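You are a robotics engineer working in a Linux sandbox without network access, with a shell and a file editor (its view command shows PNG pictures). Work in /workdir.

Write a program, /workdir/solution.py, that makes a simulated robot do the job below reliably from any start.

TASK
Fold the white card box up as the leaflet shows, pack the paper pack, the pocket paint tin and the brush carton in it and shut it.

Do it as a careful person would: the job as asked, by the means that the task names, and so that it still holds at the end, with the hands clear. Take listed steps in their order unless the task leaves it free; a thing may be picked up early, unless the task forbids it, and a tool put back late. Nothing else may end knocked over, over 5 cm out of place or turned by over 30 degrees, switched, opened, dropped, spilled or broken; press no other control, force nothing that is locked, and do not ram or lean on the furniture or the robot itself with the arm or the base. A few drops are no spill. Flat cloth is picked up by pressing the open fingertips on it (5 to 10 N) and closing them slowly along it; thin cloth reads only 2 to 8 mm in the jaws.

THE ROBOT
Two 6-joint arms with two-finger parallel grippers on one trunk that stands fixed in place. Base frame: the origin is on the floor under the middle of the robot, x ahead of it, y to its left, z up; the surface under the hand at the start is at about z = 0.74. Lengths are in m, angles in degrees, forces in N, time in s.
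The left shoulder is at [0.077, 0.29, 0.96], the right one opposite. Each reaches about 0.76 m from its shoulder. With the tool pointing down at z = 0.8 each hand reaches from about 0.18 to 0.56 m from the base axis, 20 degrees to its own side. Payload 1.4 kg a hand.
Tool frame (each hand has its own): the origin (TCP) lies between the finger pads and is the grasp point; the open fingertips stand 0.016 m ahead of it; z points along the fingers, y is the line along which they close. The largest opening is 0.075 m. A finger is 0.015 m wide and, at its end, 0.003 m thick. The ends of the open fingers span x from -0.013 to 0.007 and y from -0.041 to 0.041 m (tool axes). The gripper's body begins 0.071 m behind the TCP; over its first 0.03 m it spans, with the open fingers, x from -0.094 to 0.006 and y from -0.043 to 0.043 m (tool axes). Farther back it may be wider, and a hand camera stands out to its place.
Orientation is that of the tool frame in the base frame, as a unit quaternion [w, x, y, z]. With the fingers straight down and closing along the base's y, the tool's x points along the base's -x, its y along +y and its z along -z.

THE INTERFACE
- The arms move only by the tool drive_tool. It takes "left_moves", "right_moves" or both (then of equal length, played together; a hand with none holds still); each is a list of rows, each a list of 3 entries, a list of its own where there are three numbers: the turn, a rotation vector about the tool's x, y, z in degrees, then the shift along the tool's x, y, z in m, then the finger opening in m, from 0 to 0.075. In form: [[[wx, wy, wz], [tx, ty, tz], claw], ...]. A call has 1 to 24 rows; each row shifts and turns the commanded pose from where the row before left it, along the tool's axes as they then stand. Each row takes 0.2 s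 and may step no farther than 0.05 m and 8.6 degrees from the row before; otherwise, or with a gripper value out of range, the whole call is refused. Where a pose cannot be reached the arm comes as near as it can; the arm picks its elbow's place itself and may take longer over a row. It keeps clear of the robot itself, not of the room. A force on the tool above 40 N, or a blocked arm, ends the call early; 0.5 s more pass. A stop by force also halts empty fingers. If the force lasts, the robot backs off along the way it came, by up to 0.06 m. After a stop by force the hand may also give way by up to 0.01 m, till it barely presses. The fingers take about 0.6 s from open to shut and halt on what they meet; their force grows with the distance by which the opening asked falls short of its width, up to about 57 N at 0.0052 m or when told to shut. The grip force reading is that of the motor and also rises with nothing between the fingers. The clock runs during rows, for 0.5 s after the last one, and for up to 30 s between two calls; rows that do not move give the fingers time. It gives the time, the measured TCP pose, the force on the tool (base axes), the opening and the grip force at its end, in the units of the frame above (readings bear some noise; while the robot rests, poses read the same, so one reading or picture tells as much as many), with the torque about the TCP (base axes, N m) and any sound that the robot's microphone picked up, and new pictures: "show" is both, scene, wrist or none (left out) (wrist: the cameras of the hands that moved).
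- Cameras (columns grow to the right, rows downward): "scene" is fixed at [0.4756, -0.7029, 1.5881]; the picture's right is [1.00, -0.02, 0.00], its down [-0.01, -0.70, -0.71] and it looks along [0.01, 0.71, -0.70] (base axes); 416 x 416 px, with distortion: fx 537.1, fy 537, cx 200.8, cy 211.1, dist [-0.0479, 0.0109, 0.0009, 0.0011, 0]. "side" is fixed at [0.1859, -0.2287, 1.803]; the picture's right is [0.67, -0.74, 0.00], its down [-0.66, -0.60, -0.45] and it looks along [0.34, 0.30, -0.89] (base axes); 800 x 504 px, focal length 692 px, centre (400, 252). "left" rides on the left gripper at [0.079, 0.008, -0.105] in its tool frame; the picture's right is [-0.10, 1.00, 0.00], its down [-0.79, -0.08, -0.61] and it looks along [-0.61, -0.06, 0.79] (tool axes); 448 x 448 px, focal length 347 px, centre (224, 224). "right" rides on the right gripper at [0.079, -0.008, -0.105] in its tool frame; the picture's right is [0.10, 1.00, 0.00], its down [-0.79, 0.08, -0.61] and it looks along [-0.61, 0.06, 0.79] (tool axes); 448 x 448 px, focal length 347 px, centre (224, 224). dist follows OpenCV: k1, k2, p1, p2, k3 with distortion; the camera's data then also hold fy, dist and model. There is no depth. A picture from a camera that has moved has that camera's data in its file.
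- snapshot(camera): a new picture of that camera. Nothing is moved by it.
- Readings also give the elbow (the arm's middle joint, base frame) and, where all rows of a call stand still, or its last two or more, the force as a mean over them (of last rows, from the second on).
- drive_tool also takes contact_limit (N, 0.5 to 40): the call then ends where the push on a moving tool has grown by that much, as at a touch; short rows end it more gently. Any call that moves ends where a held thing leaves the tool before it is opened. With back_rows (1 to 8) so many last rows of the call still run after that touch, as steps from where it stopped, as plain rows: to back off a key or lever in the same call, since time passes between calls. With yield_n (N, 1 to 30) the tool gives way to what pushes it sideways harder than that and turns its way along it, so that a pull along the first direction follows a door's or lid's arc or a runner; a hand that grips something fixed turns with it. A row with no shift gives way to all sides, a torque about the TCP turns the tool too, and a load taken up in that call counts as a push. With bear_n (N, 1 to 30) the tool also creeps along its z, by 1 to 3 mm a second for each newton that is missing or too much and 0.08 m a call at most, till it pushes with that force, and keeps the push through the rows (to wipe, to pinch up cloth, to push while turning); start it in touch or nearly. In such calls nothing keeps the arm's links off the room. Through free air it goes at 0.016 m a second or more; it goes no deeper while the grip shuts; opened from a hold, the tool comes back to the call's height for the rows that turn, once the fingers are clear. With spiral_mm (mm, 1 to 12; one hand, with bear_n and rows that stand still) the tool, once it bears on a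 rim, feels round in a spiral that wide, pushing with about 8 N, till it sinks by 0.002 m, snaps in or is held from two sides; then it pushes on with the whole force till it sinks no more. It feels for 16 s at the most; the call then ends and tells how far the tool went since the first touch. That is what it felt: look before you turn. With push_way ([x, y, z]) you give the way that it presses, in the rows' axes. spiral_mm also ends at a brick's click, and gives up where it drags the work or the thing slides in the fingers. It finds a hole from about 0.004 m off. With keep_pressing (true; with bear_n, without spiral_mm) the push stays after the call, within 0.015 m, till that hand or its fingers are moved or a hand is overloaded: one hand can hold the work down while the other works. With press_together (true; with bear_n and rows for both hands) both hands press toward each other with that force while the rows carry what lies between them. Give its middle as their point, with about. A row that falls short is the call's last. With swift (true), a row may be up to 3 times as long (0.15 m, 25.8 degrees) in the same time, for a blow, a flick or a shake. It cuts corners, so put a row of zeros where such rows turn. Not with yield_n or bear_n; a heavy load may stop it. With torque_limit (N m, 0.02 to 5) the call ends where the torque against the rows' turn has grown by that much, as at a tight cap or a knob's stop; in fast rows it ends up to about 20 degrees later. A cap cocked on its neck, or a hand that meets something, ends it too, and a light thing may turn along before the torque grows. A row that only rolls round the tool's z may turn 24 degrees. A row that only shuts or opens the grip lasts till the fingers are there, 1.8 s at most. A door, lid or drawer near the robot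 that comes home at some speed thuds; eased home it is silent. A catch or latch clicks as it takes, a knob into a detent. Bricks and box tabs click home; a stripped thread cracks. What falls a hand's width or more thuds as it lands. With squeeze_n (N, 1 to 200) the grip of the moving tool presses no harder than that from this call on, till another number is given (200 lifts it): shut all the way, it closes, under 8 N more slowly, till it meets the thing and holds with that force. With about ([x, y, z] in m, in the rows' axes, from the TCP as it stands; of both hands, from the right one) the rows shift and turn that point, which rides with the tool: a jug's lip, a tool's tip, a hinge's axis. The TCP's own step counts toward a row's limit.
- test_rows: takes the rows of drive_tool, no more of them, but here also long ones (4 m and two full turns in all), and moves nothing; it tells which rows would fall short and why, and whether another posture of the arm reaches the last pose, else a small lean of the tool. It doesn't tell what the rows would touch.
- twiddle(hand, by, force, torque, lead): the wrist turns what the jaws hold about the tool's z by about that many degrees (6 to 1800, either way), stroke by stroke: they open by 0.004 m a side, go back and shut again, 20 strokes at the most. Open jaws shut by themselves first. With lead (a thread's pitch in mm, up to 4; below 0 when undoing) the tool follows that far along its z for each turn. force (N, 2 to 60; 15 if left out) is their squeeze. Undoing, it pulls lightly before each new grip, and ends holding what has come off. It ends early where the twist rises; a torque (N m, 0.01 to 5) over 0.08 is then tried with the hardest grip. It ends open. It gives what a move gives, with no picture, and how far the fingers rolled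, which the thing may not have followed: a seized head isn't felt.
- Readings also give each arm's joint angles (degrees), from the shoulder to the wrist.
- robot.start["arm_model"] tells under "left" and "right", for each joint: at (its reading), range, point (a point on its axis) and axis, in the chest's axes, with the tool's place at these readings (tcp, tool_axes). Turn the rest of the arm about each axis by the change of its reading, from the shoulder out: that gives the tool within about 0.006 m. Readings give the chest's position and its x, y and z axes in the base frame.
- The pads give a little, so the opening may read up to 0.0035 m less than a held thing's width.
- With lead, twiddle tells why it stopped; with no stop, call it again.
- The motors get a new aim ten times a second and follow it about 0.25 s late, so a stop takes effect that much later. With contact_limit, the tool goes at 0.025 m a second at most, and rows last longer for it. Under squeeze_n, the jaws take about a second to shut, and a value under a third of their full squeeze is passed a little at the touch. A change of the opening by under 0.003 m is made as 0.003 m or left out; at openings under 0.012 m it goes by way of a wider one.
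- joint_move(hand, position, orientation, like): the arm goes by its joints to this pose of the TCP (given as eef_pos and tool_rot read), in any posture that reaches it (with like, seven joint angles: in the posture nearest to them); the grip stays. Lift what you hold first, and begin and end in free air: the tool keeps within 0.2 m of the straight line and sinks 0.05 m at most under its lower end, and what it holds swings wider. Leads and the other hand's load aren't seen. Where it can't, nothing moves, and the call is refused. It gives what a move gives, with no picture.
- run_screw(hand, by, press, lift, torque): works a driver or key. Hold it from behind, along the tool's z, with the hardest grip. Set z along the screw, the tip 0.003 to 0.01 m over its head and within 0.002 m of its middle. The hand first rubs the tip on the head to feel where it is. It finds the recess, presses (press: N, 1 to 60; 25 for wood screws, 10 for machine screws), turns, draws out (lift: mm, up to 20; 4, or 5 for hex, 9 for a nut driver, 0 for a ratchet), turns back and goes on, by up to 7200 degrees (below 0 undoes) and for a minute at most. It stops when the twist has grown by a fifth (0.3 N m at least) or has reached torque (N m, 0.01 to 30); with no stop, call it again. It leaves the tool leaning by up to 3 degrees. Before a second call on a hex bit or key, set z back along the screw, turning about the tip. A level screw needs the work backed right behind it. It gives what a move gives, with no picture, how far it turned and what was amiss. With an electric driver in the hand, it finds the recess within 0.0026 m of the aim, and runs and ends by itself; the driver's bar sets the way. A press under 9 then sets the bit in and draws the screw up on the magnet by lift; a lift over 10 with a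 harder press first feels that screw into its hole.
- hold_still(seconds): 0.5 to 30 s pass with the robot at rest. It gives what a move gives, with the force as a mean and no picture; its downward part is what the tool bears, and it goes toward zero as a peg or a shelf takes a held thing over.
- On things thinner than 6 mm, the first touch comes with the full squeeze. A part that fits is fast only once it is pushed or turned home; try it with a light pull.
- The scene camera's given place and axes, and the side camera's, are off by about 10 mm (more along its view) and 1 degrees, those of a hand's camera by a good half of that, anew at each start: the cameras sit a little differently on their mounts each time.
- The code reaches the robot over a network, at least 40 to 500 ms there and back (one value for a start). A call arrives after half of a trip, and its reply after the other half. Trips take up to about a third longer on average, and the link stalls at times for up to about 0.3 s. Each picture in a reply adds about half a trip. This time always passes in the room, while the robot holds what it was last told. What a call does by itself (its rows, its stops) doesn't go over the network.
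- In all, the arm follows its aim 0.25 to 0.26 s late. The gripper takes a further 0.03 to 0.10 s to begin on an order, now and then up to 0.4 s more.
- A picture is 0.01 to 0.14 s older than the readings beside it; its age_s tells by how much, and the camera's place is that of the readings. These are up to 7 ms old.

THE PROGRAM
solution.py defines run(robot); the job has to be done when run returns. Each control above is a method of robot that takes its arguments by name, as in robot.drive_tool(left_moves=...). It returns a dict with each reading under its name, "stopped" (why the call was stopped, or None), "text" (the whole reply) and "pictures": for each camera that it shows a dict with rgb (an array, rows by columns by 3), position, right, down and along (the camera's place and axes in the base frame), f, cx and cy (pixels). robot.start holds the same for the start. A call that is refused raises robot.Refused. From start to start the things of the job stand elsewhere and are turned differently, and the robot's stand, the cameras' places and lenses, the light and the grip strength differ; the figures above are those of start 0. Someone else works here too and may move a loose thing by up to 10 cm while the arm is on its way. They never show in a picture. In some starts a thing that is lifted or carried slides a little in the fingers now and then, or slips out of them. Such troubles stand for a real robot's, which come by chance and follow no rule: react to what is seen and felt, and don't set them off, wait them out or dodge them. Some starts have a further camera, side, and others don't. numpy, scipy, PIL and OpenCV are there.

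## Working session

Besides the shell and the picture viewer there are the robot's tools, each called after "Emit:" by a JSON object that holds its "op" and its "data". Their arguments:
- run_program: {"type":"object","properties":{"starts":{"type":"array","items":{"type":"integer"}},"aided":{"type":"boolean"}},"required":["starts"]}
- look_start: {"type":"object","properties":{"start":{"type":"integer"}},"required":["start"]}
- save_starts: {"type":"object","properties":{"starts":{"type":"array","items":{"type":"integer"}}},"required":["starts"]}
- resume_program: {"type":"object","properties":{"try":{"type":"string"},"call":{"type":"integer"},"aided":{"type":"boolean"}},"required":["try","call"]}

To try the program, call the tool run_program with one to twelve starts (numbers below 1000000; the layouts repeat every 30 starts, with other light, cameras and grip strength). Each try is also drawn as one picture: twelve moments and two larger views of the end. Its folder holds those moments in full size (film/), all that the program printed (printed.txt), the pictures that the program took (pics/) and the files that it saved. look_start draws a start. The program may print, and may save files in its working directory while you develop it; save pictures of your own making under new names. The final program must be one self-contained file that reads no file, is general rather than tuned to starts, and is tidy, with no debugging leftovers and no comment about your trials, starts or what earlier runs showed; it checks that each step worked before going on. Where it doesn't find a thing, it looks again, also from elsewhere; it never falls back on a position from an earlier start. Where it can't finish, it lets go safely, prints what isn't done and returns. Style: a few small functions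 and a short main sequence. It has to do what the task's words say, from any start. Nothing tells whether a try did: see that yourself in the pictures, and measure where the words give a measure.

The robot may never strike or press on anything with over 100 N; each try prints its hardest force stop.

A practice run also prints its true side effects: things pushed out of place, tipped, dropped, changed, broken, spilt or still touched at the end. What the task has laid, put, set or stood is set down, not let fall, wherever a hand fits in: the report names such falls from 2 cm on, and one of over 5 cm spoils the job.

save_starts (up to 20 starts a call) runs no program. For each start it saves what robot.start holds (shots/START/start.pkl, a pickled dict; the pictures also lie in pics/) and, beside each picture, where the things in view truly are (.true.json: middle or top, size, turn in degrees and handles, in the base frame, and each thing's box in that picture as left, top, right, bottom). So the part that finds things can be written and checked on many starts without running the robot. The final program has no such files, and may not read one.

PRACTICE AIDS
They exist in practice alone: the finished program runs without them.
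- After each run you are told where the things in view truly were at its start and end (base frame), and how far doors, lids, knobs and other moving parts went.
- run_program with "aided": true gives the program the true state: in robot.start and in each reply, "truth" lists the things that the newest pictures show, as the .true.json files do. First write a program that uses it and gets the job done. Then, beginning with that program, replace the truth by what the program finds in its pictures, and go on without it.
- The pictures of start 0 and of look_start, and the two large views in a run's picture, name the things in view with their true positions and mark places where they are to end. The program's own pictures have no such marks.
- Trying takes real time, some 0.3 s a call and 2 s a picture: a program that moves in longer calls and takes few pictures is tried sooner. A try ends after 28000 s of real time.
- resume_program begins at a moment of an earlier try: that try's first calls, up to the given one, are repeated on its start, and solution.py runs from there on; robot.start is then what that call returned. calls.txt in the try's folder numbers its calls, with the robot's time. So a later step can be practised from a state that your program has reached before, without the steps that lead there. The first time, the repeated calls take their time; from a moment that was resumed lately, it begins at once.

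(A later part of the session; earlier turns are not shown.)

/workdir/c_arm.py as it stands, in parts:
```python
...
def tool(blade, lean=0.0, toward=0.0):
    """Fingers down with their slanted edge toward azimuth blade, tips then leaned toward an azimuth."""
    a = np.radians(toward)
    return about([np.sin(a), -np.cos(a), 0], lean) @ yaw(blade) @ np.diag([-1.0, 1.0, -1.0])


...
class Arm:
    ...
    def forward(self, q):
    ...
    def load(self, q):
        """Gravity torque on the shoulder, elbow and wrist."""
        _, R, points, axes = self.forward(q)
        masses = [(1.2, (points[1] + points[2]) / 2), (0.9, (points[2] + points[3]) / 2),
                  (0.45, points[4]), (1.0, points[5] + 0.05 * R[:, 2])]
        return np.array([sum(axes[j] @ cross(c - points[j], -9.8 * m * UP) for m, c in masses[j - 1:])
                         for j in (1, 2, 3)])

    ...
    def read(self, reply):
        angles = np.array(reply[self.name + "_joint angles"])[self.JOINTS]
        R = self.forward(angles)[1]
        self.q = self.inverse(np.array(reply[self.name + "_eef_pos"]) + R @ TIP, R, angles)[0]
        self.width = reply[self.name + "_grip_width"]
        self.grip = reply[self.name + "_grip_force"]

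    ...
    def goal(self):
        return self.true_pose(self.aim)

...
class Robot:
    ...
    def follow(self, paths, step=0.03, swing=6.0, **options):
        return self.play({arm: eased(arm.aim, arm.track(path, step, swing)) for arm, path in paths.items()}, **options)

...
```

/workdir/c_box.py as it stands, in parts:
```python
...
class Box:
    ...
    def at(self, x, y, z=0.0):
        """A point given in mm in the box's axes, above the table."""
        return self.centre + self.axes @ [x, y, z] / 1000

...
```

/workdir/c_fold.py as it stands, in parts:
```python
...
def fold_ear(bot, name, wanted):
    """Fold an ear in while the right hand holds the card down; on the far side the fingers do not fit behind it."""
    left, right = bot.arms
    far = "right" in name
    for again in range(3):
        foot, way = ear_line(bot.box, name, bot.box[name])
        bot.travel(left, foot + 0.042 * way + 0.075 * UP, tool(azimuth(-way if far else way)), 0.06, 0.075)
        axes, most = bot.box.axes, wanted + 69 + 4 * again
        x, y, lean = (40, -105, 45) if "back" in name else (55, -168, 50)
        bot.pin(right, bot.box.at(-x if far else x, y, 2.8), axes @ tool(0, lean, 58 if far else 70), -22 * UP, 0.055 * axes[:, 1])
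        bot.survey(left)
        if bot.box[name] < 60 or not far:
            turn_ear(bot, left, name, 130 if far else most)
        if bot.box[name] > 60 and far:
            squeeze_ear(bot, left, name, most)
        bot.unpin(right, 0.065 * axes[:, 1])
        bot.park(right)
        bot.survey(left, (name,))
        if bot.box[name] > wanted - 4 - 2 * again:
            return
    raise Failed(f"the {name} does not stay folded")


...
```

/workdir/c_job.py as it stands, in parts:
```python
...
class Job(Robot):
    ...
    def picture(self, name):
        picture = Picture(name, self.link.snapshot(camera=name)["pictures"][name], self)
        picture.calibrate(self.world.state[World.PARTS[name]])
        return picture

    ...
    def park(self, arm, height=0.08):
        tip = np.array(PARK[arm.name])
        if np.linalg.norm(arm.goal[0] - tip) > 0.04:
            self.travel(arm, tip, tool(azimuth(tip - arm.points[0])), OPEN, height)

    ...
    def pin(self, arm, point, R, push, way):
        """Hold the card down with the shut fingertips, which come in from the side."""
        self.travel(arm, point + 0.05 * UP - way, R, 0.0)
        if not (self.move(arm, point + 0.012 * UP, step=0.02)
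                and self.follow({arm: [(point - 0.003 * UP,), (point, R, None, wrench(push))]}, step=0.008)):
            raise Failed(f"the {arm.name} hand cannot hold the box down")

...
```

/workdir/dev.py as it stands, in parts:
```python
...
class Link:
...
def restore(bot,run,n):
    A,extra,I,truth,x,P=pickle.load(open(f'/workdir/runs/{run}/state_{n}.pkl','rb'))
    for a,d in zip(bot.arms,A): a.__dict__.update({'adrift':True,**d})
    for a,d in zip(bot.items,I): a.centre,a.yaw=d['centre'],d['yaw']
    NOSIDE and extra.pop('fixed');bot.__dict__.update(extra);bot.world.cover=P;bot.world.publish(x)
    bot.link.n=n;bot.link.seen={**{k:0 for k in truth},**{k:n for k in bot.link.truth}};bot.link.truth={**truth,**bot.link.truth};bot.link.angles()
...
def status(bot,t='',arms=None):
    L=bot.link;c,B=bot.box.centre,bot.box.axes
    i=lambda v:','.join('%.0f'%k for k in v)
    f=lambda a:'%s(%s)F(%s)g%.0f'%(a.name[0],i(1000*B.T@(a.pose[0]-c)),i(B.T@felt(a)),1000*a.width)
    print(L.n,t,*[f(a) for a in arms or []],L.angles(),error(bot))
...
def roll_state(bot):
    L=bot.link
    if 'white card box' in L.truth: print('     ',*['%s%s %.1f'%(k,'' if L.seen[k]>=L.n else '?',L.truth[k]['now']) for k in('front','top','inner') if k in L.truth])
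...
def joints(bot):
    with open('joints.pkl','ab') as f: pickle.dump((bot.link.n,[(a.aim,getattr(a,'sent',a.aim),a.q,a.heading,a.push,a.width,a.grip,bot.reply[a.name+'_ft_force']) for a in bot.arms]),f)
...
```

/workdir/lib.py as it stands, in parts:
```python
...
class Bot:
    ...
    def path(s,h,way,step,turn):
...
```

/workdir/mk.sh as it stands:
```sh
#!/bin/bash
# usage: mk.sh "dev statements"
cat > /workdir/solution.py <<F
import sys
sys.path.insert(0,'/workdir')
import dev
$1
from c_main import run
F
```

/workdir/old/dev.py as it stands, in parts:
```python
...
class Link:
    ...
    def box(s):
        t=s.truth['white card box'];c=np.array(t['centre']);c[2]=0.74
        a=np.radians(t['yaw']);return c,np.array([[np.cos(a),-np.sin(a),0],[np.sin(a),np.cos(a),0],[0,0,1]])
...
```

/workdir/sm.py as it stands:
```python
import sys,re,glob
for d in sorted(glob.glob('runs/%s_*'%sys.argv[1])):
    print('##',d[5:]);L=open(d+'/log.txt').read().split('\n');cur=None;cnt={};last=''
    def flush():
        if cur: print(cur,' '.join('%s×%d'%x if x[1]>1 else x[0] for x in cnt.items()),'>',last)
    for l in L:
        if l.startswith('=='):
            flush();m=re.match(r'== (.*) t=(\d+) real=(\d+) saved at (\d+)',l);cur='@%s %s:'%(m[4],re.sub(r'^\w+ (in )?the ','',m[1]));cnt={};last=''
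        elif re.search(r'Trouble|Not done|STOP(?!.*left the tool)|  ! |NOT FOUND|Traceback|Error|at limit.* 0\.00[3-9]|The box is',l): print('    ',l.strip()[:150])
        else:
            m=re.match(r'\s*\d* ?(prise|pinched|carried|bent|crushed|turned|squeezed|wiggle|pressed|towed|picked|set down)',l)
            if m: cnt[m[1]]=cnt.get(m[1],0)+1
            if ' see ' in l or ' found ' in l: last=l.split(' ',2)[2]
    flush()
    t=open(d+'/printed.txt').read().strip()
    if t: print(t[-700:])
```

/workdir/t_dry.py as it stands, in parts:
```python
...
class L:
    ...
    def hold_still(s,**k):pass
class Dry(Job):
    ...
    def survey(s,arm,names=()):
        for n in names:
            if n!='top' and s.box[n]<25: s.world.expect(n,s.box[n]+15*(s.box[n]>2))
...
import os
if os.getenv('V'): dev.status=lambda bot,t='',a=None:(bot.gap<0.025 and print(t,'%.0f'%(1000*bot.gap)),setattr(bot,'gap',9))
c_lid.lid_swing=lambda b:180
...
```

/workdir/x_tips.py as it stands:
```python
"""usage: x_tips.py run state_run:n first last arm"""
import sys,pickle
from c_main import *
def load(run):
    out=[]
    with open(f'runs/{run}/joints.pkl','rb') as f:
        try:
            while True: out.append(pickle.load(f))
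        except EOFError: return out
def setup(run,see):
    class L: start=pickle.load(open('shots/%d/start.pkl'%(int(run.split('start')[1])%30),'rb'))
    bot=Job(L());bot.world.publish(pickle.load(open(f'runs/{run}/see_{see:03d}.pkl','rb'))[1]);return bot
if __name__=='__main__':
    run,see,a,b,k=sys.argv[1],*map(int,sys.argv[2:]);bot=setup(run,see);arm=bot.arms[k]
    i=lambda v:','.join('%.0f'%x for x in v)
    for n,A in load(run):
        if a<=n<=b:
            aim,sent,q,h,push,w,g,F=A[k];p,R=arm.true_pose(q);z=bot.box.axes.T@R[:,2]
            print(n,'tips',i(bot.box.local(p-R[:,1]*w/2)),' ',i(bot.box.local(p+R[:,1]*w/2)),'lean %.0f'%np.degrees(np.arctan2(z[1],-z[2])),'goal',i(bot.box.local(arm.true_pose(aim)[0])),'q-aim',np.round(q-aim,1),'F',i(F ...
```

Emit:
{"op": "run_program", "data": {"starts": [102,104,2,22], "aided": true}}

```text
start 102: the program ran to its end; ended at 523 s after 245 calls; force stops 0; side effects: none; picture: runs/106_start102/film.png
truly, at the start (base frame, m): white card box middle [0.342, 0.115, 0.741], turned -3.0 degrees; paper pack middle [0.318, -0.156, 0.748], turned 8.0 degrees; white card box inside top [0.342, 0.117, 0.743], turned -3.0 degrees; pocket paint tin middle [0.545, -0.07, 0.749], turned -37.0 degrees; brush carton middle [0.427, -0.21, 0.748], turned 120.0 degrees; white card box left side middle [0.231, 0.121, 0.741], turned to 0.0 degrees (shut 90.0, open 0.0); white card box back wall middle [0.347, 0.217, 0.741], turned to -0.0 degrees (shut 90.0, open 0.0); white card box left back ear middle [0.236, 0.222, 0.741], turned to 0.0 degrees (shut 90.0, open 0.0); white card box front wall middle [0.337, 0.013, 0.741], turned to -0.0 degrees (shut 90.0, open 0.0); white card box left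 front ear middle [0.226, 0.018, 0.741], turned to -0.0 degrees (shut 90.0, open 0.0); white card box right side middle [0.454, 0.109, 0.741], turned to 0.0 degrees (shut 90.0, open 0.0); white card box wall top middle [0.336, -0.015, 0.741], turned to -0.0 degrees (shut 90.0, open 0.0); white card box inner wall middle [0.334, -0.043, 0.741], turned to -0.0 degrees (shut 90.0, open 0.0); white card box right back ear middle [0.458, 0.211, 0.741], turned to 0.0 degrees (shut 90.0, open 0.0); white card box lid middle [0.352, 0.313, 0.741], turned to 0.0 degrees (shut 90.0, open 0.0); white card box right front ear middle [0.448, 0.007, 0.741], turned to -0.0 degrees (shut 90.0, open 0.0)
truly, at the end (base frame, m): white card box middle [0.449, 0.016, 0.753], turned -1.0 degrees; paper pack middle [0.318, -0.156, 0.748], turned 8.0 degrees; white card box inside top [0.449, 0.018, 0.755], turned -1.0 degrees; pocket paint tin middle [0.545, -0.07, 0.749], turned -37.0 degrees; brush carton middle [0.427, -0.21, 0.748], turned 120.0 degrees; white page block middle [0.434, 0.616, 0.801], turned 0.0 degrees; blue divider middle [0.44, 0.661, 0.801], turned 0.0 degrees; brown page block middle [0.434, 0.704, 0.801], turned 0.0 degrees; slotted block middle [0.434, 0.66, 0.753], turned -90.0 degrees; white card box left lid wing middle [0.353, 0.219, 0.743], turned to 0.8 degrees (shut 90.0, open 0.0); white card box lid flap middle [0.455, 0.306, 0.749], turned to 0.1 degrees (shut 90.0, open 0.0); white card box lid middle [0.454, 0.214, 0.749], turned to 1.2 degrees (shut 90.0, open 0.0)
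truly, parts that move: white card box left side turns from 90 (shut) to 0 (open) degrees: 0 at the start, 0 to 135.8 on the way, 74.1 at the end; white card box back wall turns from 90 (shut) to 0 (open) degrees: -0 at the start, -0.4 to 2.9 on the way, 1.4 at the end; white card box left back ear turns from 90 (shut) to 0 (open) degrees: 0 at the start, -2.7 to 160.4 on the way, 82.3 at the end; white card box front wall turns from 90 (shut) to 0 (open) degrees: -0 at the start, -0.7 to 0.7 on the way, 0.7 at the end; white card box left front ear turns from 90 (shut) to 0 (open) degrees: -0 at the start, -2.7 to 154.2 on the way, 87.6 at the end; white card box right side turns from 90 (shut) to 0 (open) degrees: 0 at the start, 0 to 140.8 on the way, 76.1 at the end; white card box wall top turns from 90 (shut) to 0 (open) degrees: -0 at the start, -0.2 to 0.3 on the way, -0.2 at the end; white card box inner wall turns from 90 (shut) to 0 (open) degrees: -0 at the start, -0.5 to 0.3 on the way, -0.5 at the end

start 104: the program ran to its end; ended at 524 s after 265 calls; force stops 0; side effects: none; picture: runs/106_start104/film.png
truly, at the start (base frame, m): white card box middle [0.503, 0.073, 0.741], turned 23.0 degrees; paper pack middle [0.725, -0.118, 0.748], turned -118.0 degrees; white card box inside top [0.503, 0.074, 0.743], turned 23.0 degrees; pocket paint tin middle [0.46, -0.169, 0.749], turned 161.0 degrees; brush carton middle [0.605, -0.226, 0.748], turned 26.0 degrees; white card box left back ear middle [0.361, 0.123, 0.741], turned to 0.0 degrees (shut 90.0, open 0.0); white card box left side middle [0.4, 0.029, 0.741], turned to 0.0 degrees (shut 90.0, open 0.0); white card box left lid wing middle [0.332, 0.219, 0.741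], turned to 0.0 degrees (shut 90.0, open 0.0); white card box back wall middle [0.464, 0.166, 0.741], turned to -0.0 degrees (shut 90.0, open 0.0); white card box left front ear middle [0.44, -0.065, 0.741], turned to -0.0 degrees (shut 90.0, open 0.0); white card box lid middle [0.427, 0.256, 0.741], turned to -0.0 degrees (shut 90.0, open 0.0); white card box front wall middle [0.543, -0.021, 0.741], turned to -0.0 degrees (shut 90.0, open 0.0); white card box lid flap middle [0.391, 0.34, 0.741], turned to 0.0 degrees (shut 90.0, open 0.0); white card box wall top middle [0.554, -0.047, 0.741], turned to -0.0 degrees (shut 90.0, open 0.0); white card box inner wall middle [0.564, -0.073, 0.741], turned to -0.0 degrees (shut 90.0, open 0.0); white card box right back ear middle [0.567, 0.209, 0.741], turned to 0.0 degrees (shut 90.0, open 0.0)
truly, at the end (base frame, m): white card box middle [0.489, -0.094, 0.756], turned -19.0 degrees; paper pack middle [0.725, -0.118, 0.748], turned -118.0 degrees; white card box inside top [0.49, -0.092, 0.758], turned -19.0 degrees; brush carton middle [0.605, -0.226, 0.748], turned 26.0 degrees; brass thumb nut middle [0.419, 0.6, 0.746], turned -90.0 degrees; brass thumb nut middle [0.419, 0.66, 0.746], turned -90.0 degrees; white card box inner wall middle [0.439, -0.243, 0.762], turned to -1.1 degrees (shut 90.0, open 0.0); white card box wall top middle [0.447, -0.217, 0.762], turned to -1.1 degrees (shut 90.0, open 0.0); white page block middle [0.584, 0.566, 0.801], turned 0.0 degrees; white card box left front ear middle [0.398, -0.139, 0.796], turned to 87.3 degrees (shut 90.0, open 0.0); white card box front wall middle [0.457, -0.19, 0.761], turned to -1.6 degrees (shut 90.0, open 0.0); blue divider middle [0.59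, 0.611, 0.801], turned 0.0 degrees
truly, parts that move: white card box left back ear turns from 90 (shut) to 0 (open) degrees: 0 at the start, -6.2 to 159.9 on the way, 72.2 at the end; white card box left side turns from 90 (shut) to 0 (open) degrees: 0 at the start, 0 to 137.6 on the way, 63.2 at the end; white card box left lid wing turns from 90 (shut) to 0 (open) degrees: 0 at the start, 0 to 0 on the way, 0 at the end; white card box back wall turns from 90 (shut) to 0 (open) degrees: -0 at the start, -0.3 to 7.2 on the way, 0.3 at the end; white card box left front ear turns from 90 (shut) to 0 (open) degrees: -0 at the start, -6.2 to 154.2 on the way, 87.3 at the end; white card box lid turns from 90 (shut) to 0 (open) degrees: -0 at the start, -0.1 to 2.7 on the way, 0.5 at the end; white card box front wall turns from 90 (shut) to 0 (open) degrees: -0 at the start, -1.8 to 0.3 on the way, -1.6 at the end; white card box lid flap turns from 90 (shut) to 0 (open) degrees: 0 at the start, 0 to 0.8 on the way, 0.8 at the end

start 2: the program ran to its end; ended at 650 s after 316 calls; force stops 0; side effects: none; picture: runs/106_start2/film.png
truly, at the start (base frame, m): white card box middle [0.55, 0.294, 0.741], turned 35.0 degrees; paper pack middle [0.544, -0.012, 0.748], turned -94.0 degrees; white card box inside top [0.549, 0.296, 0.743], turned 35.0 degrees; pocket paint tin middle [0.433, 0.028, 0.749], turned 117.0 degrees; brush carton middle [0.703, -0.062, 0.748], turned 9.0 degrees; white card box left back ear middle [0.4, 0.314, 0.741], turned to 0.0 degrees (shut 90.0, open 0.0); white card box left side middle [0.458, 0.231, 0.741], turned to 0.0 degrees (shut 90.0, open 0.0); white card box left lid wing middle [0.352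, 0.402, 0.741], turned to 0.0 degrees (shut 90.0, open 0.0); white card box back wall middle [0.492, 0.378, 0.741], turned to -0.0 degrees (shut 90.0, open 0.0); white card box left front ear middle [0.516, 0.147, 0.741], turned to -0.0 degrees (shut 90.0, open 0.0); white card box lid middle [0.437, 0.457, 0.741], turned to -0.0 degrees (shut 90.0, open 0.0); white card box lid flap middle [0.384, 0.533, 0.741], turned to 0.0 degrees (shut 90.0, open 0.0); white card box front wall middle [0.608, 0.211, 0.741], turned to -0.0 degrees (shut 90.0, open 0.0); white card box wall top middle [0.624, 0.187, 0.741], turned to -0.0 degrees (shut 90.0, open 0.0); white card box right back ear middle [0.584, 0.441, 0.741], turned to 0.0 degrees (shut 90.0, open 0.0); white card box right lid wing middle [0.518, 0.518, 0.741], turned to 0.0 degrees (shut 90.0, open 0.0)
truly, at the end (base frame, m): white card box middle [0.472, -0.033, 0.754], turned -15.0 degrees; paper pack middle [0.496, -0.237, 0.748], turned 180.0 degrees; white card box inside top [0.473, -0.031, 0.755], turned -15.0 degrees; brush carton middle [0.703, -0.062, 0.748], turned 9.0 degrees; white card box left lid wing middle [0.427, 0.187, 0.742], turned to 0.3 degrees (shut 90.0, open 0.0); white card box inner wall middle [0.431, -0.185, 0.764], turned to -1.4 degrees (shut 90.0, open 0.0)
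truly, parts that move: white card box left back ear turns from 90 (shut) to 0 (open) degrees: 0 at the start, -0.7 to 160.3 on the way, 88.3 at the end; white card box left side turns from 90 (shut) to 0 (open) degrees: 0 at the start, 0 to 134.6 on the way, 66.2 at the end; white card box left lid wing turns from 90 (shut) to 0 (open) degrees: 0 at the start, 0 to 0.3 on the way, 0.3 at the end; white card box back wall turns from 90 (shut) to 0 (open) degrees: -0 at the start, -0.8 to 2.2 on the way, 2.2 at the end; white card box left front ear turns from 90 (shut) to 0 (open) degrees: -0 at the start, -1 to 154.1 on the way, 87.5 at the end; white card box lid turns from 90 (shut) to 0 (open) degrees: -0 at the start, -0.1 to 2.2 on the way, 2.2 at the end; white card box lid flap turns from 90 (shut) to 0 (open) degrees: 0 at the start, 0 to 0.3 on the way, 0.3 at the end; white card box front wall turns from 90 (shut) to 0 (open) degrees: -0 at the start, -1.8 to 0.5 on the way, -1.8 at the end

start 22: the program ran to its end; ended at 505 s after 252 calls; force stops 0; side effects: none; picture: runs/106_start22/film.png
truly, at the start (base frame, m): white card box middle [0.505, 0.028, 0.741], turned 20.0 degrees; paper pack middle [0.567, -0.235, 0.748], turned -63.0 degrees; white card box inside top [0.504, 0.03, 0.743], turned 20.0 degrees; pocket paint tin middle [0.429, -0.227, 0.749], turned 159.0 degrees; brush carton middle [0.698, -0.277, 0.748], turned 180.0 degrees; white card box left front ear middle [0.434, -0.106, 0.741], turned to -0.0 degrees (shut 90.0, open 0.0); white card box left back ear middle [0.366, 0.086, 0.741], turned to 0.0 degrees (shut 90.0, open 0.0); white card box left side middle [0.399, -0.009, 0.741], turned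 to 0.0 degrees (shut 90.0, open 0.0); white card box left lid wing middle [0.342, 0.184, 0.741], turned to 0.0 degrees (shut 90.0, open 0.0); white card box inner wall middle [0.558, -0.121, 0.741], turned to 0.0 degrees (shut 90.0, open 0.0); white card box wall top middle [0.548, -0.095, 0.741], turned to -0.0 degrees (shut 90.0, open 0.0); white card box front wall middle [0.539, -0.068, 0.741], turned to -0.0 degrees (shut 90.0, open 0.0); white card box back wall middle [0.47, 0.124, 0.741], turned to -0.0 degrees (shut 90.0, open 0.0); white card box lid middle [0.438, 0.215, 0.741], turned to 0.0 degrees (shut 90.0, open 0.0); white card box lid flap middle [0.407, 0.301, 0.741], turned to 0.0 degrees (shut 90.0, open 0.0); white card box right back ear middle [0.576, 0.161, 0.741], turned to 0.0 degrees (shut 90.0, open 0.0)
truly, at the end (base frame, m): white card box middle [0.479, -0.063, 0.748], turned -17.0 degrees; paper pack middle [0.567, -0.235, 0.748], turned -63.0 degrees; white card box inside top [0.48, -0.061, 0.749], turned -17.0 degrees; pocket paint tin middle [0.429, -0.227, 0.749], turned 159.0 degrees; brush carton middle [0.698, -0.277, 0.748], turned 180.0 degrees; white card box inner wall middle [0.434, -0.214, 0.761], turned to -0.8 degrees (shut 90.0, open 0.0); white page block middle [0.584, 0.566, 0.801], turned 0.0 degrees; blue divider middle [0.59, 0.611, 0.801], turned 0.0 degrees; white card box wall top middle [0.442, -0.187, 0.758], turned to -0.4 degrees (shut 90.0, open 0.0)
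truly, parts that move: white card box left front ear turns from 90 (shut) to 0 (open) degrees: -0 at the start, -1.7 to 153.5 on the way, 86.8 at the end; white card box left back ear turns from 90 (shut) to 0 (open) degrees: 0 at the start, -1.7 to 160.7 on the way, 72.7 at the end; white card box left side turns from 90 (shut) to 0 (open) degrees: 0 at the start, 0 to 135.2 on the way, 62.4 at the end; white card box left lid wing turns from 90 (shut) to 0 (open) degrees: 0 at the start, 0 to 0 on the way, 0 at the end; white card box inner wall turns from 90 (shut) to 0 (open) degrees: 0 at the start, -1.8 to 1.2 on the way, -0.8 at the end; white card box wall top turns from 90 (shut) to 0 (open) degrees: -0 at the start, -1.6 to 0.6 on the way, -0.4 at the end; white card box front wall turns from 90 (shut) to 0 (open) degrees: -0 at the start, -2.3 to 2.3 on the way, 2.3 at the end; white card box back wall turns from 90 (shut) to 0 (open) degrees: -0 at the start, -0.8 to 2.7 on the way, 2.7 at the end
```

```bash
cd /workdir; python3 sm.py 106 | cut -c1-150 | head -40; grep -A14 "== crease the inner" runs/106_start102/log.txt | cut -c1-150
```

```text
## 106_start102
@0 blank:  > at 332 111 -3  | 10 4 0 t0
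@14 make room for folding: prise×2 pinched carried > tin found 536 -76 141 score 1.52 | 9 6 2 z9 t0
@64 right side: pinched bent crushed > R 80/80 at 399 193 -2  | 8 5 -0 t0
@87 left side: prise×2 pinched bent crushed > L 77/78 at 394 194 -2  | 10 4 0 t0
@129 left back ear: pinched carried turned > LB 90/91 at 400 194 -1  | 10 4 0 t0
@158 right back ear: turned squeezed > RB 92/96 at 397 198 1  | 9 3 0 t0
@180 right front ear: turned squeezed > RF 90/89 at 388 201 4  | 9 3 0 t0
     Trouble: the box is not to be seen
     Trouble: the box is not to be seen
     Trouble: the box is not to be seen
     Not done: fold the left front ear, crease the inner wall, roll in the front wall, fold the wings and flap, pack the paper pack, pack the paint ti
@202 left front ear: pinched carried turned > at 402 196 -1 [0. 0.] | 47 -180 -0 t4
## 106_start104
@0 blank:  > at 497 70 23  | 6 3 0 t0
@14 make room for folding: prise×2 pinched carried > at 417 197 1  | 8 1 0 t0
@61 right side: prise×3 pinched bent crushed > R 80/80 at 387 192 1  | 10 1 0 t0
@111 left side: pinched×2 carried bent crushed > L 78/78 at 410 196 -0  | 11 2 -1 t0
@145 left back ear: turned > LB 90/91 at 409 196 -0  | 12 2 0 t0
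@164 right back ear: turned squeezed > RB 94/95 at 405 201 3  | 11 1 -1 t0
@186 right front ear: pinched carried turned squeezed > RF 89/88 at 400 198 2  | 11 2 0 t0
     Trouble: the box is not to be seen
     Trouble: the box is not to be seen
     Trouble: the box is not to be seen
     Not done: fold the left front ear, crease the inner wall, roll in the front wall, fold the wings and flap, pack the paper pack, pack the paint ti
@219 left front ear: turned > at 425 201 -3 [0. 0.] | 64 -295 -16 t3
## 106_start2
@0 blank:  > at 539 295 35  | 11 -1 0 t0
@14 make room for folding: prise×2 pinched carried picked×2 set down×2 > pack found 501 -220 0 score 1.88 | -5 -17 0 z8 t0
@85 right side: pinched×2 carried prise×3 bent crushed > R 80/81 at 359 196 -1  | 7 -7 -1 t0
@146 left side: pinched×2 carried bent crushed > L 77/77 at 401 198 -0  | 7 -8 -2 t0
@180 left back ear: turned > LB 89/91 at 401 200 -0  | 8 -8 -1 t0
@199 right back ear: turned squeezed×2 > RB 98/100 at 395 213 5  | 8 -9 -1 t0
@237 right front ear: pinched carried turned squeezed > RF 85/84 at 390 203 3  | 8 -8 -1 t0
@270 left front ear: pinched carried turned > LF 109/88 at 412 144 2 [0.4 0. ] | 60 -177 -17 t5
     Trouble: the box is not to be seen
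     Trouble: the box is not to be seen
     Trouble: the box is not to be seen
     Not done: crease the inner wall, roll in the front wall, fold the wings and flap, pack the paper pack, pack the paint tin, pack the brush carton,
@301 inner wall:  > at 412 144 2 [0. 0.] | 60 -177 -17 t5
```

```bash
cd /workdir && grep -A12 "== fold the left front" runs/106_start104/log.txt | cut -c1-170; sed -n 220,240p runs/106_start104/calls.txt | tr '\n' ';'; python3 x_tips.py 106_start104 226 222 236 1 2>&1 | tail -20
```

```text
== fold the left front ear t=418 real=515 saved at 219
226 see at 400 198 2  | 11 2 0 t0
228 ear l(-87,-118,26)F(0,0,-4)g2 L=90 R=75 RF=88 | 10 2 0 t0
231 turned l(-67,-33,25)F(-0,-1,1)g2 r(50,-173,-4)F(0,0,-21)g0 LF=154 | 10 2 0 t0
238 see LF 0/87 at 408 194 1 [0.4 0. ] | 85 -287 -20 t6
245 see at 425 201 -3 [0.4 0. ] | 68 -286 -16 t7
247 ear l(-88,-115,26)F(1,1,-5)g0 LB=72 L=64 back=7 LF=87 | 68 -286 -16 t7
253 see LF 6/87 at 425 201 -3 [0. 0.] | 64 -295 -16 t3
Trouble: the box is not to be seen
259 see at 425 201 -3 [0. 0.] | 64 -295 -16 t3
Trouble: the box is not to be seen
263 see at 425 201 -3 [0. 0.] | 64 -295 -16 t3
Trouble: the box is not to be seen
220 421.3 s drive_tool;221 425.9 s drive_tool;222 427.2 s drive_tool;223 429.0 s drive_tool;224 430.8 s drive_tool;225 430.9 s snapshot;226 430.9 s snapshot;227 432.8 s drive_tool;228 434.4 s drive_tool;229 439.9 s drive_tool;230 445.3 s drive_tool;231 446.4 s drive_tool;232 449.2 s drive_tool;233 451.4 s drive_tool;234 454.0 s drive_tool;235 455.0 s drive_tool;236 459.4 s drive_tool;237 459.4 s snapshot;238 459.5 s snapshot;239 468.2 s drive_tool;240 472.8 s drive_tool;222 tips 55,-225,52   55,-225,52 lean 48 goal 56,-223,53 q-aim [-0.1  0.  -0.4  1.1  0.3  0.1] F 1,-1,1 gf 36.1
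223 tips 53,-171,12   53,-171,12 lean 48 goal 56,-168,15 q-aim [-0.2 -0.1  0.3  0.7  0.  -0.3] F -2,-2,2 gf 36.3
224 tips 51,-173,-3   51,-173,-3 lean 46 goal 56,-168,3 q-aim [ 0.1 -0.1  0.2  2.   1.  -0.4] F 1,1,17 gf 36.3
227 tips 50,-173,-4   50,-173,-4 lean 46 goal 56,-168,3 q-aim [ 0.1 -0.1  0.3  2.   1.2 -0.4] F 1,-0,17 gf 36.3
228 tips 50,-173,-4   50,-173,-4 lean 46 goal 56,-168,3 q-aim [ 0.1 -0.1  0.3  2.   1.2 -0.4] F 0,-0,18 gf 36.3
229 tips 50,-173,-4   50,-173,-4 lean 46 goal 56,-168,3 q-aim [ 0.1 -0.1  0.3  2.   1.2 -0.4] F 1,-1,19 gf 36.9
230 tips 50,-173,-4   50,-173,-4 lean 46 goal 56,-168,3 q-aim [ 0.1 -0.1  0.2  2.1  1.2 -0.4] F 0,-0,18 gf 37.1
231 tips 50,-173,-4   50,-173,-4 lean 46 goal 56,-168,3 q-aim [ 0.1 -0.1  0.2  2.1  1.2 -0.4] F 1,0,20 gf 37.1
232 tips 50,-173,-4   50,-173,-4 lean 46 goal 56,-168,3 q-aim [ 0.1 -0.1  0.2  2.1  1.2 -0.4] F 1,-0,18 gf 36.7
233 tips 50,-173,-4   50,-173,-4 lean 46 goal 56,-168,3 q-aim [ 0.1 -0.1  0.2  2.1  1.2 -0.3] F 1,-0,18 gf 36.1
234 tips 58,-234,66   58,-234,66 lean 47 goal 56,-233,73 q-aim [ 0.2  0.9 -0.3 -0.5  1.   0.3] F 3,2,-2 gf 36.5
235 tips 55,-236,73   55,-236,73 lean 47 goal 56,-233,80 q-aim [-0.1  0.6  0.2 -0.2  0.6 -0.5] F -0,1,-2 gf 36.2
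236 tips -251,-683,230   -191,-637,230 lean -0 goal -222,-661,230 q-aim [ 0.2 -0.2  0.3 -0.3 -0.1  0.1] F 2,-1,1 gf 0.2
```

View /workdir/runs/106_start104/film.png

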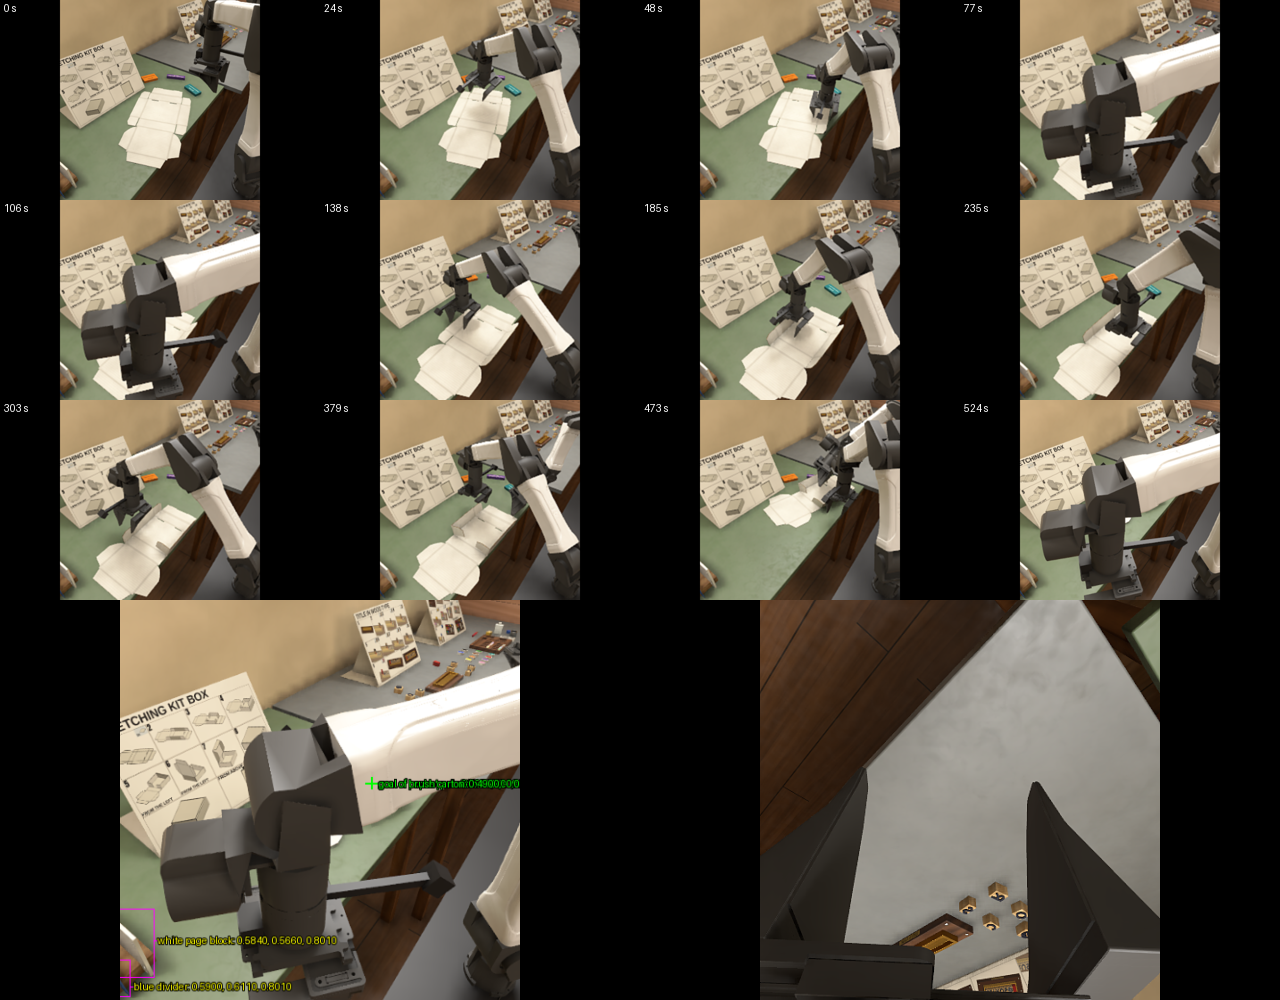

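```bash
cd /workdir && for r in 106_start104 106_start2 106_start102 105_start104 101_start27 102_start27 100_start4 099_start7; do [ -f runs/$r/log.txt ] && echo $r $(grep -E "turned|squeezed" runs/$r/log.txt | sed -E 's/.* r\(([^)]*)\).*/(\1)/'); done; python3 - <<'E'
import pickle,cv2,numpy as np
import c_main
P=pickle.load(open('runs/106_start104/see_226.pkl','rb'))[0]
im=P[0].rgb[...,::-1];s=P[1].rgb[...,::-1]
cv2.imwrite('v.png',np.hstack([im,cv2.resize(s,(711,448))]))
E
```

```text
106_start104 (35,-111,-3) (-47,-112,-3) (-48,-112,-3) (-60,-172,-2) (-60,-172,-2) (50,-173,-4)
106_start2 (35,-110,2) (-44,-113,1) (-45,-112,1) (-45,-112,1) (-56,-171,1) (-56,-171,1) (54,-172,1)
106_start102 (30,-111,-7) (-50,-111,-4) (-51,-111,-4) (-64,-169,-4) (-65,-169,-4) (49,-172,-8)
105_start104 (32,-113,-5) (-49,-114,-3) (-49,-114,-3) (-49,-168,-3) (-49,-168,-3)
100_start4 (35,-112,1) (-45,-113,1) (-45,-113,2) (-43,-165,2) (-44,-165,2) (35,-166,2)
```

View /workdir/v.png

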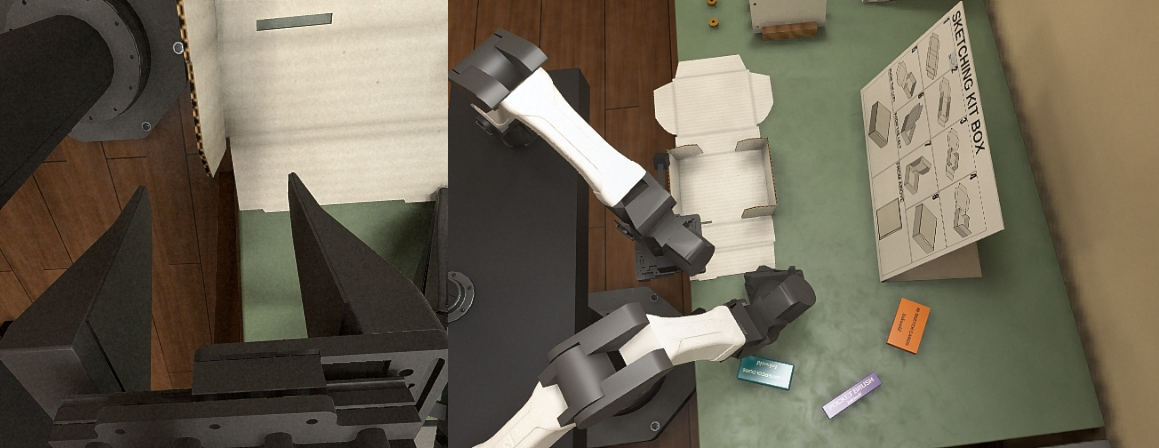

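```bash
cd /workdir && cat > solution.py <<'E'
import sys
sys.path.insert(0,'/workdir')
import dev,pickle
from c_main import *
def run(robot):
    bot=Job(dev.Link(robot));dev.restore(bot,'106_start104',219)
    f=open('/workdir/runs/106_start104/joints.pkl','rb')
    while True:
        n,J=pickle.load(f)
        if n==233: break
    for a,j in zip(bot.arms,J):
        a.aim,a.sent,a.q,a.heading,a.push=j[:5];a.command=a.forward(a.sent)[:2];a.opening=0.04 if a is bot.left else 0.0
    r=bot.right;tip=r.goal[0];ims=[]
    for k,w in enumerate([None,[(None,None,None,FREE)],[(tip+0.015*UP,)],[(tip+0.04*UP,)],[(None,None,0.02)]*4]):
        if w: bot.follow({r:w})
        ims.append(bot.picture('right').rgb[150:400,100:350,::-1]);dev.status(bot,str(k),[r]);dev.roll_state(bot)
    cv2.imwrite('/workdir/v.png',np.hstack(ims))
E
```

```text
(no output)
```

Emit:
{"op": "resume_program", "data": {"try": "106_start104", "call": 233, "aided": true}}

```text
start 104: the program ran to its end; ended at 457 s after 9 calls; force stops 0; side effects: kit box inner is still touched; picture: runs/107_start104/film.png
truly, at the start (base frame, m): white card box middle [0.503, 0.073, 0.741], turned 23.0 degrees; paper pack middle [0.725, -0.118, 0.748], turned -118.0 degrees; white card box inside top [0.503, 0.074, 0.743], turned 23.0 degrees; pocket paint tin middle [0.46, -0.169, 0.749], turned 161.0 degrees; brush carton middle [0.605, -0.226, 0.748], turned 26.0 degrees; white card box left back ear middle [0.361, 0.123, 0.741], turned to 0.0 degrees (shut 90.0, open 0.0); white card box left side middle [0.4, 0.029, 0.741], turned to 0.0 degrees (shut 90.0, open 0.0); white card box left lid wing middle [0.332, 0.219, 0.741], turned to 0.0 degrees (shut 90.0, open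 0.0); white card box back wall middle [0.464, 0.166, 0.741], turned to -0.0 degrees (shut 90.0, open 0.0); white card box left front ear middle [0.44, -0.065, 0.741], turned to -0.0 degrees (shut 90.0, open 0.0); white card box lid middle [0.427, 0.256, 0.741], turned to -0.0 degrees (shut 90.0, open 0.0); white card box front wall middle [0.543, -0.021, 0.741], turned to -0.0 degrees (shut 90.0, open 0.0); white card box lid flap middle [0.391, 0.34, 0.741], turned to 0.0 degrees (shut 90.0, open 0.0); white card box wall top middle [0.554, -0.047, 0.741], turned to -0.0 degrees (shut 90.0, open 0.0); white card box inner wall middle [0.564, -0.073, 0.741], turned to -0.0 degrees (shut 90.0, open 0.0); white card box right back ear middle [0.567, 0.209, 0.741], turned to 0.0 degrees (shut 90.0, open 0.0)
truly, at the end (base frame, m): white card box middle [0.413, 0.192, 0.758], turned 2.0 degrees; paper pack middle [0.725, -0.118, 0.748], turned -118.0 degrees; white card box inside top [0.413, 0.194, 0.76], turned 2.0 degrees; pocket paint tin middle [0.46, -0.169, 0.749], turned 161.0 degrees; brush carton middle [0.605, -0.226, 0.748], turned 26.0 degrees; white card box left front ear middle [0.353, 0.118, 0.794], turned to 87.3 degrees (shut 90.0, open 0.0); white card box inner wall middle [0.418, 0.035, 0.766], turned to -2.2 degrees (shut 90.0, open 0.0); white card box wall top middle [0.417, 0.063, 0.767], turned to -1.9 degrees (shut 90.0, open 0.0); white card box front wall middle [0.417, 0.091, 0.765], turned to -0.7 degrees (shut 90.0, open 0.0); white card box left side middle [0.322, 0.191, 0.783], turned to 78.5 degrees (shut 90.0, open 0.0); white card box right front ear middle [0.48, 0.122, 0.795], turned to 87.4 degrees (shut 90.0, open 0.0);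 white card box left back ear middle [0.347, 0.267, 0.783], turned to 87.0 degrees (shut 90.0, open 0.0); white card box right side middle [0.506, 0.197, 0.782], turned to 74.7 degrees (shut 90.0, open 0.0); white card box right back ear middle [0.477, 0.267, 0.785], turned to 94.9 degrees (shut 90.0, open 0.0); white card box back wall middle [0.41, 0.294, 0.751], turned to 0.6 degrees (shut 90.0, open 0.0); white card box lid middle [0.407, 0.39, 0.747], turned to 0.8 degrees (shut 90.0, open 0.0)
truly, parts that move: white card box left back ear turns from 90 (shut) to 0 (open) degrees: 0 at the start, -6.2 to 159.9 on the way, 87 at the end; white card box left side turns from 90 (shut) to 0 (open) degrees: 0 at the start, 0 to 137.6 on the way, 78.5 at the end; white card box left lid wing turns from 90 (shut) to 0 (open) degrees: 0 at the start, 0 to 0 on the way, 0 at the end; white card box back wall turns from 90 (shut) to 0 (open) degrees: -0 at the start, -0.3 to 0.6 on the way, 0.6 at the end; white card box left front ear turns from 90 (shut) to 0 (open) degrees: -0 at the start, -6.2 to 154.2 on the way, 87.3 at the end; white card box lid turns from 90 (shut) to 0 (open) degrees: -0 at the start, -0.1 to 0.8 on the way, 0.8 at the end; white card box front wall turns from 90 (shut) to 0 (open) degrees: -0 at the start, -0.7 to 0.3 on the way, -0.7 at the end; white card box lid flap turns from 90 (shut) to 0 (open) degrees: 0 at the start, 0 to 0.1 on the way, 0.1 at the end
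```

```bash
cd /workdir && cat runs/107*/log.txt | cut -c1-150
```

```text
220 0 r(49,-173,-4)F(0,1,-21)g75  | 10 1 0 t0
      front -0.7 top 0.3 inner 0.2
222 1 r(55,-170,5)F(0,1,-0)g0  | 11 2 0 t0
      front -0.7 top 0.1 inner -0.1
224 2 r(56,-170,11)F(-0,1,-0)g0  | 11 2 0 t1
      front -0.7 top -0.3 inner -0.5
226 3 r(57,-169,38)F(-1,0,-0)g0  | 13 2 0 t5
      front -0.7 top -1.4 inner -1.7
228 4 r(56,-170,37)F(-0,1,-0)g20  | 13 -6 0 t4
      front -0.7 top -1.9 inner -2.2
```

View /workdir/v.png

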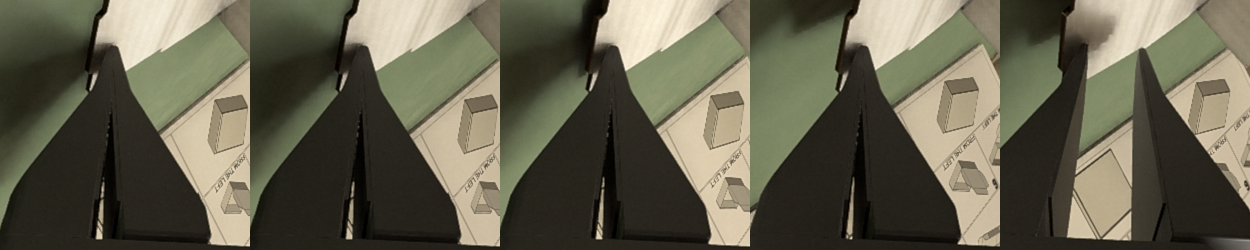

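```bash
cd /workdir && cat > solution.py <<'E'
import sys
sys.path.insert(0,'/workdir')
import dev,pickle
from c_main import *
def run(robot):
    bot=Job(dev.Link(robot));dev.restore(bot,'106_start104',219)
    bot.park(bot.left);r=bot.right
    for X,Y,lean,tw,F in eval(open('/workdir/pins.txt').read()):
        axes=bot.box.axes
        bot.pin(r,bot.box.at(X,Y,2.8),axes@tool(0,lean,tw),-F*UP,0.055*axes[:,1]);bot.link.hold_still(seconds=10)
        dev.status(bot,str((X,Y,lean,tw,F)),[r]);tip=r.goal[0]
        bot.follow({r:[(None,None,None,FREE),(tip+0.015*UP,),(tip+0.04*UP,)]});bot.picture('right')
        t=bot.link.truth['white card box']['tilt'];print('    tilt',t,bot.link.truth['inner']['centre'])
        if bot.link.truth['inner']['centre'][2]>0.75: break
E
echo "[(55,-160,45,66,22),(55,-160,45,70,28),(55,-170,45,60,22),(55,-160,50,70,18),(55,-150,50,70,22),(20,-150,56,75,22),(55,-160,50,70,22),(55,-168,50,70,16),(55,-168,50,70,22)]" > pins.txt
```

```text
(no output)
```

Emit:
{"op": "resume_program", "data": {"try": "106_start104", "call": 219, "aided": true}}

```text
start 104: the program ran to its end; ended at 549 s after 49 calls; force stops 0; side effects: kit box inner is still touched; picture: runs/108_start104/film.png
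truly, at the start (base frame, m): white card box middle [0.503, 0.073, 0.741], turned 23.0 degrees; paper pack middle [0.725, -0.118, 0.748], turned -118.0 degrees; white card box inside top [0.503, 0.074, 0.743], turned 23.0 degrees; pocket paint tin middle [0.46, -0.169, 0.749], turned 161.0 degrees; brush carton middle [0.605, -0.226, 0.748], turned 26.0 degrees; white card box left back ear middle [0.361, 0.123, 0.741], turned to 0.0 degrees (shut 90.0, open 0.0); white card box left side middle [0.4, 0.029, 0.741], turned to 0.0 degrees (shut 90.0, open 0.0); white card box left lid wing middle [0.332, 0.219, 0.741], turned to 0.0 degrees (shut 90.0, open 0.0); white card box back wall middle [0.464, 0.166, 0.741], turned to -0.0 degrees (shut 90.0, open 0.0); white card box left front ear middle [0.44, -0.065, 0.741], turned to -0.0 degrees (shut 90.0, open 0.0); white card box lid middle [0.427, 0.256, 0.741], turned to -0.0 degrees (shut 90.0, open 0.0); white card box front wall middle [0.543, -0.021, 0.741], turned to -0.0 degrees (shut 90.0, open 0.0); white card box lid flap middle [0.391, 0.34, 0.741], turned to 0.0 degrees (shut 90.0, open 0.0); white card box wall top middle [0.554, -0.047, 0.741], turned to -0.0 degrees (shut 90.0, open 0.0); white card box inner wall middle [0.564, -0.073, 0.741], turned to -0.0 degrees (shut 90.0, open 0.0); white card box right back ear middle [0.567, 0.209, 0.741], turned to 0.0 degrees (shut 90.0, open 0.0)
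truly, at the end (base frame, m): white card box middle [0.414, 0.203, 0.767], turned 2.0 degrees; paper pack middle [0.725, -0.118, 0.748], turned -118.0 degrees; white card box inside top [0.414, 0.204, 0.768], turned 2.0 degrees; pocket paint tin middle [0.46, -0.169, 0.749], turned 161.0 degrees; brush carton middle [0.605, -0.226, 0.748], turned 26.0 degrees; white card box inner wall middle [0.419, 0.045, 0.776], turned to -3.0 degrees (shut 90.0, open 0.0); white card box wall top middle [0.418, 0.073, 0.776], turned to -2.7 degrees (shut 90.0, open 0.0); white card box front wall middle [0.417, 0.101, 0.775], turned to -1.0 degrees (shut 90.0, open 0.0); white card box right front ear middle [0.482, 0.133, 0.804], turned to 87.5 degrees (shut 90.0, open 0.0); white card box left front ear middle [0.326, 0.099, 0.801], turned to -0.4 degrees (shut 90.0, open 0.0); white card box right side middle [0.507, 0.208, 0.789], turned to 74.7 degrees (shut 90.0, open 0.0); white card box left side middle [0.322, 0.202, 0.793], turned to 78.2 degrees (shut 90.0, open 0.0); white card box right back ear middle [0.478, 0.278, 0.791], turned to 95.0 degrees (shut 90.0, open 0.0); white card box left back ear middle [0.347, 0.277, 0.792], turned to 87.0 degrees (shut 90.0, open 0.0); white card box left lid wing middle [0.306, 0.4, 0.753], turned to 0.0 degrees (shut 90.0, open 0.0); white card box back wall middle [0.41, 0.304, 0.759], turned to 0.0 degrees (shut 90.0, open 0.0)
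truly, parts that move: white card box left back ear turns from 90 (shut) to 0 (open) degrees: 0 at the start, -6.2 to 159.9 on the way, 87 at the end; white card box left side turns from 90 (shut) to 0 (open) degrees: 0 at the start, 0 to 137.6 on the way, 78.2 at the end; white card box left lid wing turns from 90 (shut) to 0 (open) degrees: 0 at the start, 0 to 0 on the way, 0 at the end; white card box back wall turns from 90 (shut) to 0 (open) degrees: -0 at the start, -0.3 to 0.6 on the way, 0 at the end; white card box left front ear turns from 90 (shut) to 0 (open) degrees: -0 at the start, -6.2 to -0 on the way, -0.4 at the end; white card box lid turns from 90 (shut) to 0 (open) degrees: -0 at the start, -0.1 to 0.1 on the way, 0 at the end; white card box front wall turns from 90 (shut) to 0 (open) degrees: -0 at the start, -1 to 0.3 on the way, -1 at the end; white card box lid flap turns from 90 (shut) to 0 (open) degrees: 0 at the start, 0 to 0.1 on the way, 0.1 at the end
```

```bash
cd /workdir && cat runs/108*/log.txt runs/108*/printed.txt | cut -c1-150
```

```text
226 (55, -160, 45, 66, 22) r(50,-165,-3)F(0,1,-21)g0  | 11 2 0 t0
    tilt 0 [0.416, 0.042, 0.741]
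234 (55, -160, 45, 70, 28) r(47,-166,-6)F(-0,0,-27)g0  | 11 3 0 t0
    tilt 0 [0.416, 0.043, 0.741]
242 (55, -170, 45, 60, 22) r(47,-176,-4)F(0,0,-21)g0  | 12 3 0 t0
    tilt 0 [0.417, 0.043, 0.741]
250 (55, -160, 50, 70, 18) r(50,-165,-2)F(0,1,-18)g0  | 12 4 0 t0
    tilt 0 [0.417, 0.044, 0.741]
258 (55, -150, 50, 70, 22) r(50,-154,-3)F(-0,0,-21)g0  | 12 4 0 t0
    tilt 0 [0.417, 0.044, 0.742]
266 (20, -150, 56, 75, 22) r(12,-155,-4)F(-0,0,-21)g0  | 12 4 0 t0
    tilt 5 [0.419, 0.045, 0.776]
```

```bash
cd /workdir && python3 - <<'E'
s=open('c_fold.py').read()
a=s.index('        x, y, lean = (40, -105, 45)');b=s.index('        bot.survey(left)\n        if bot.box[name] < 60')
s=s[:a]+'''        x, y = (40, -105) if "back" in name else (58, -166)
        bot.pin(right, bot.box.at(-x if far else x, y, 2.8), axes @ tool(0, 45, 62), -21 * UP, 0.055 * axes[:, 1])
'''+s[b:]
open('c_fold.py','w').write(s)
E
sed -i 's/bot.gap<0.025 and/bot.gap<0.04 and/' t_dry.py; for p in 395,211,-4.5 435,183,2.5; do V=1 python3 t_dry.py $p | tr '\n' ';' & done; wait; ./mk.sh ""
```

```text
turned 28;ear 34;turned 30;pressed 16;(435, 183, 2.5) 2344;turned 28;turned 36;pressed 14;(395, 211, -4.5) 2353 lid[ gap136 x178 ] shut[ gap142 x178 ];
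```

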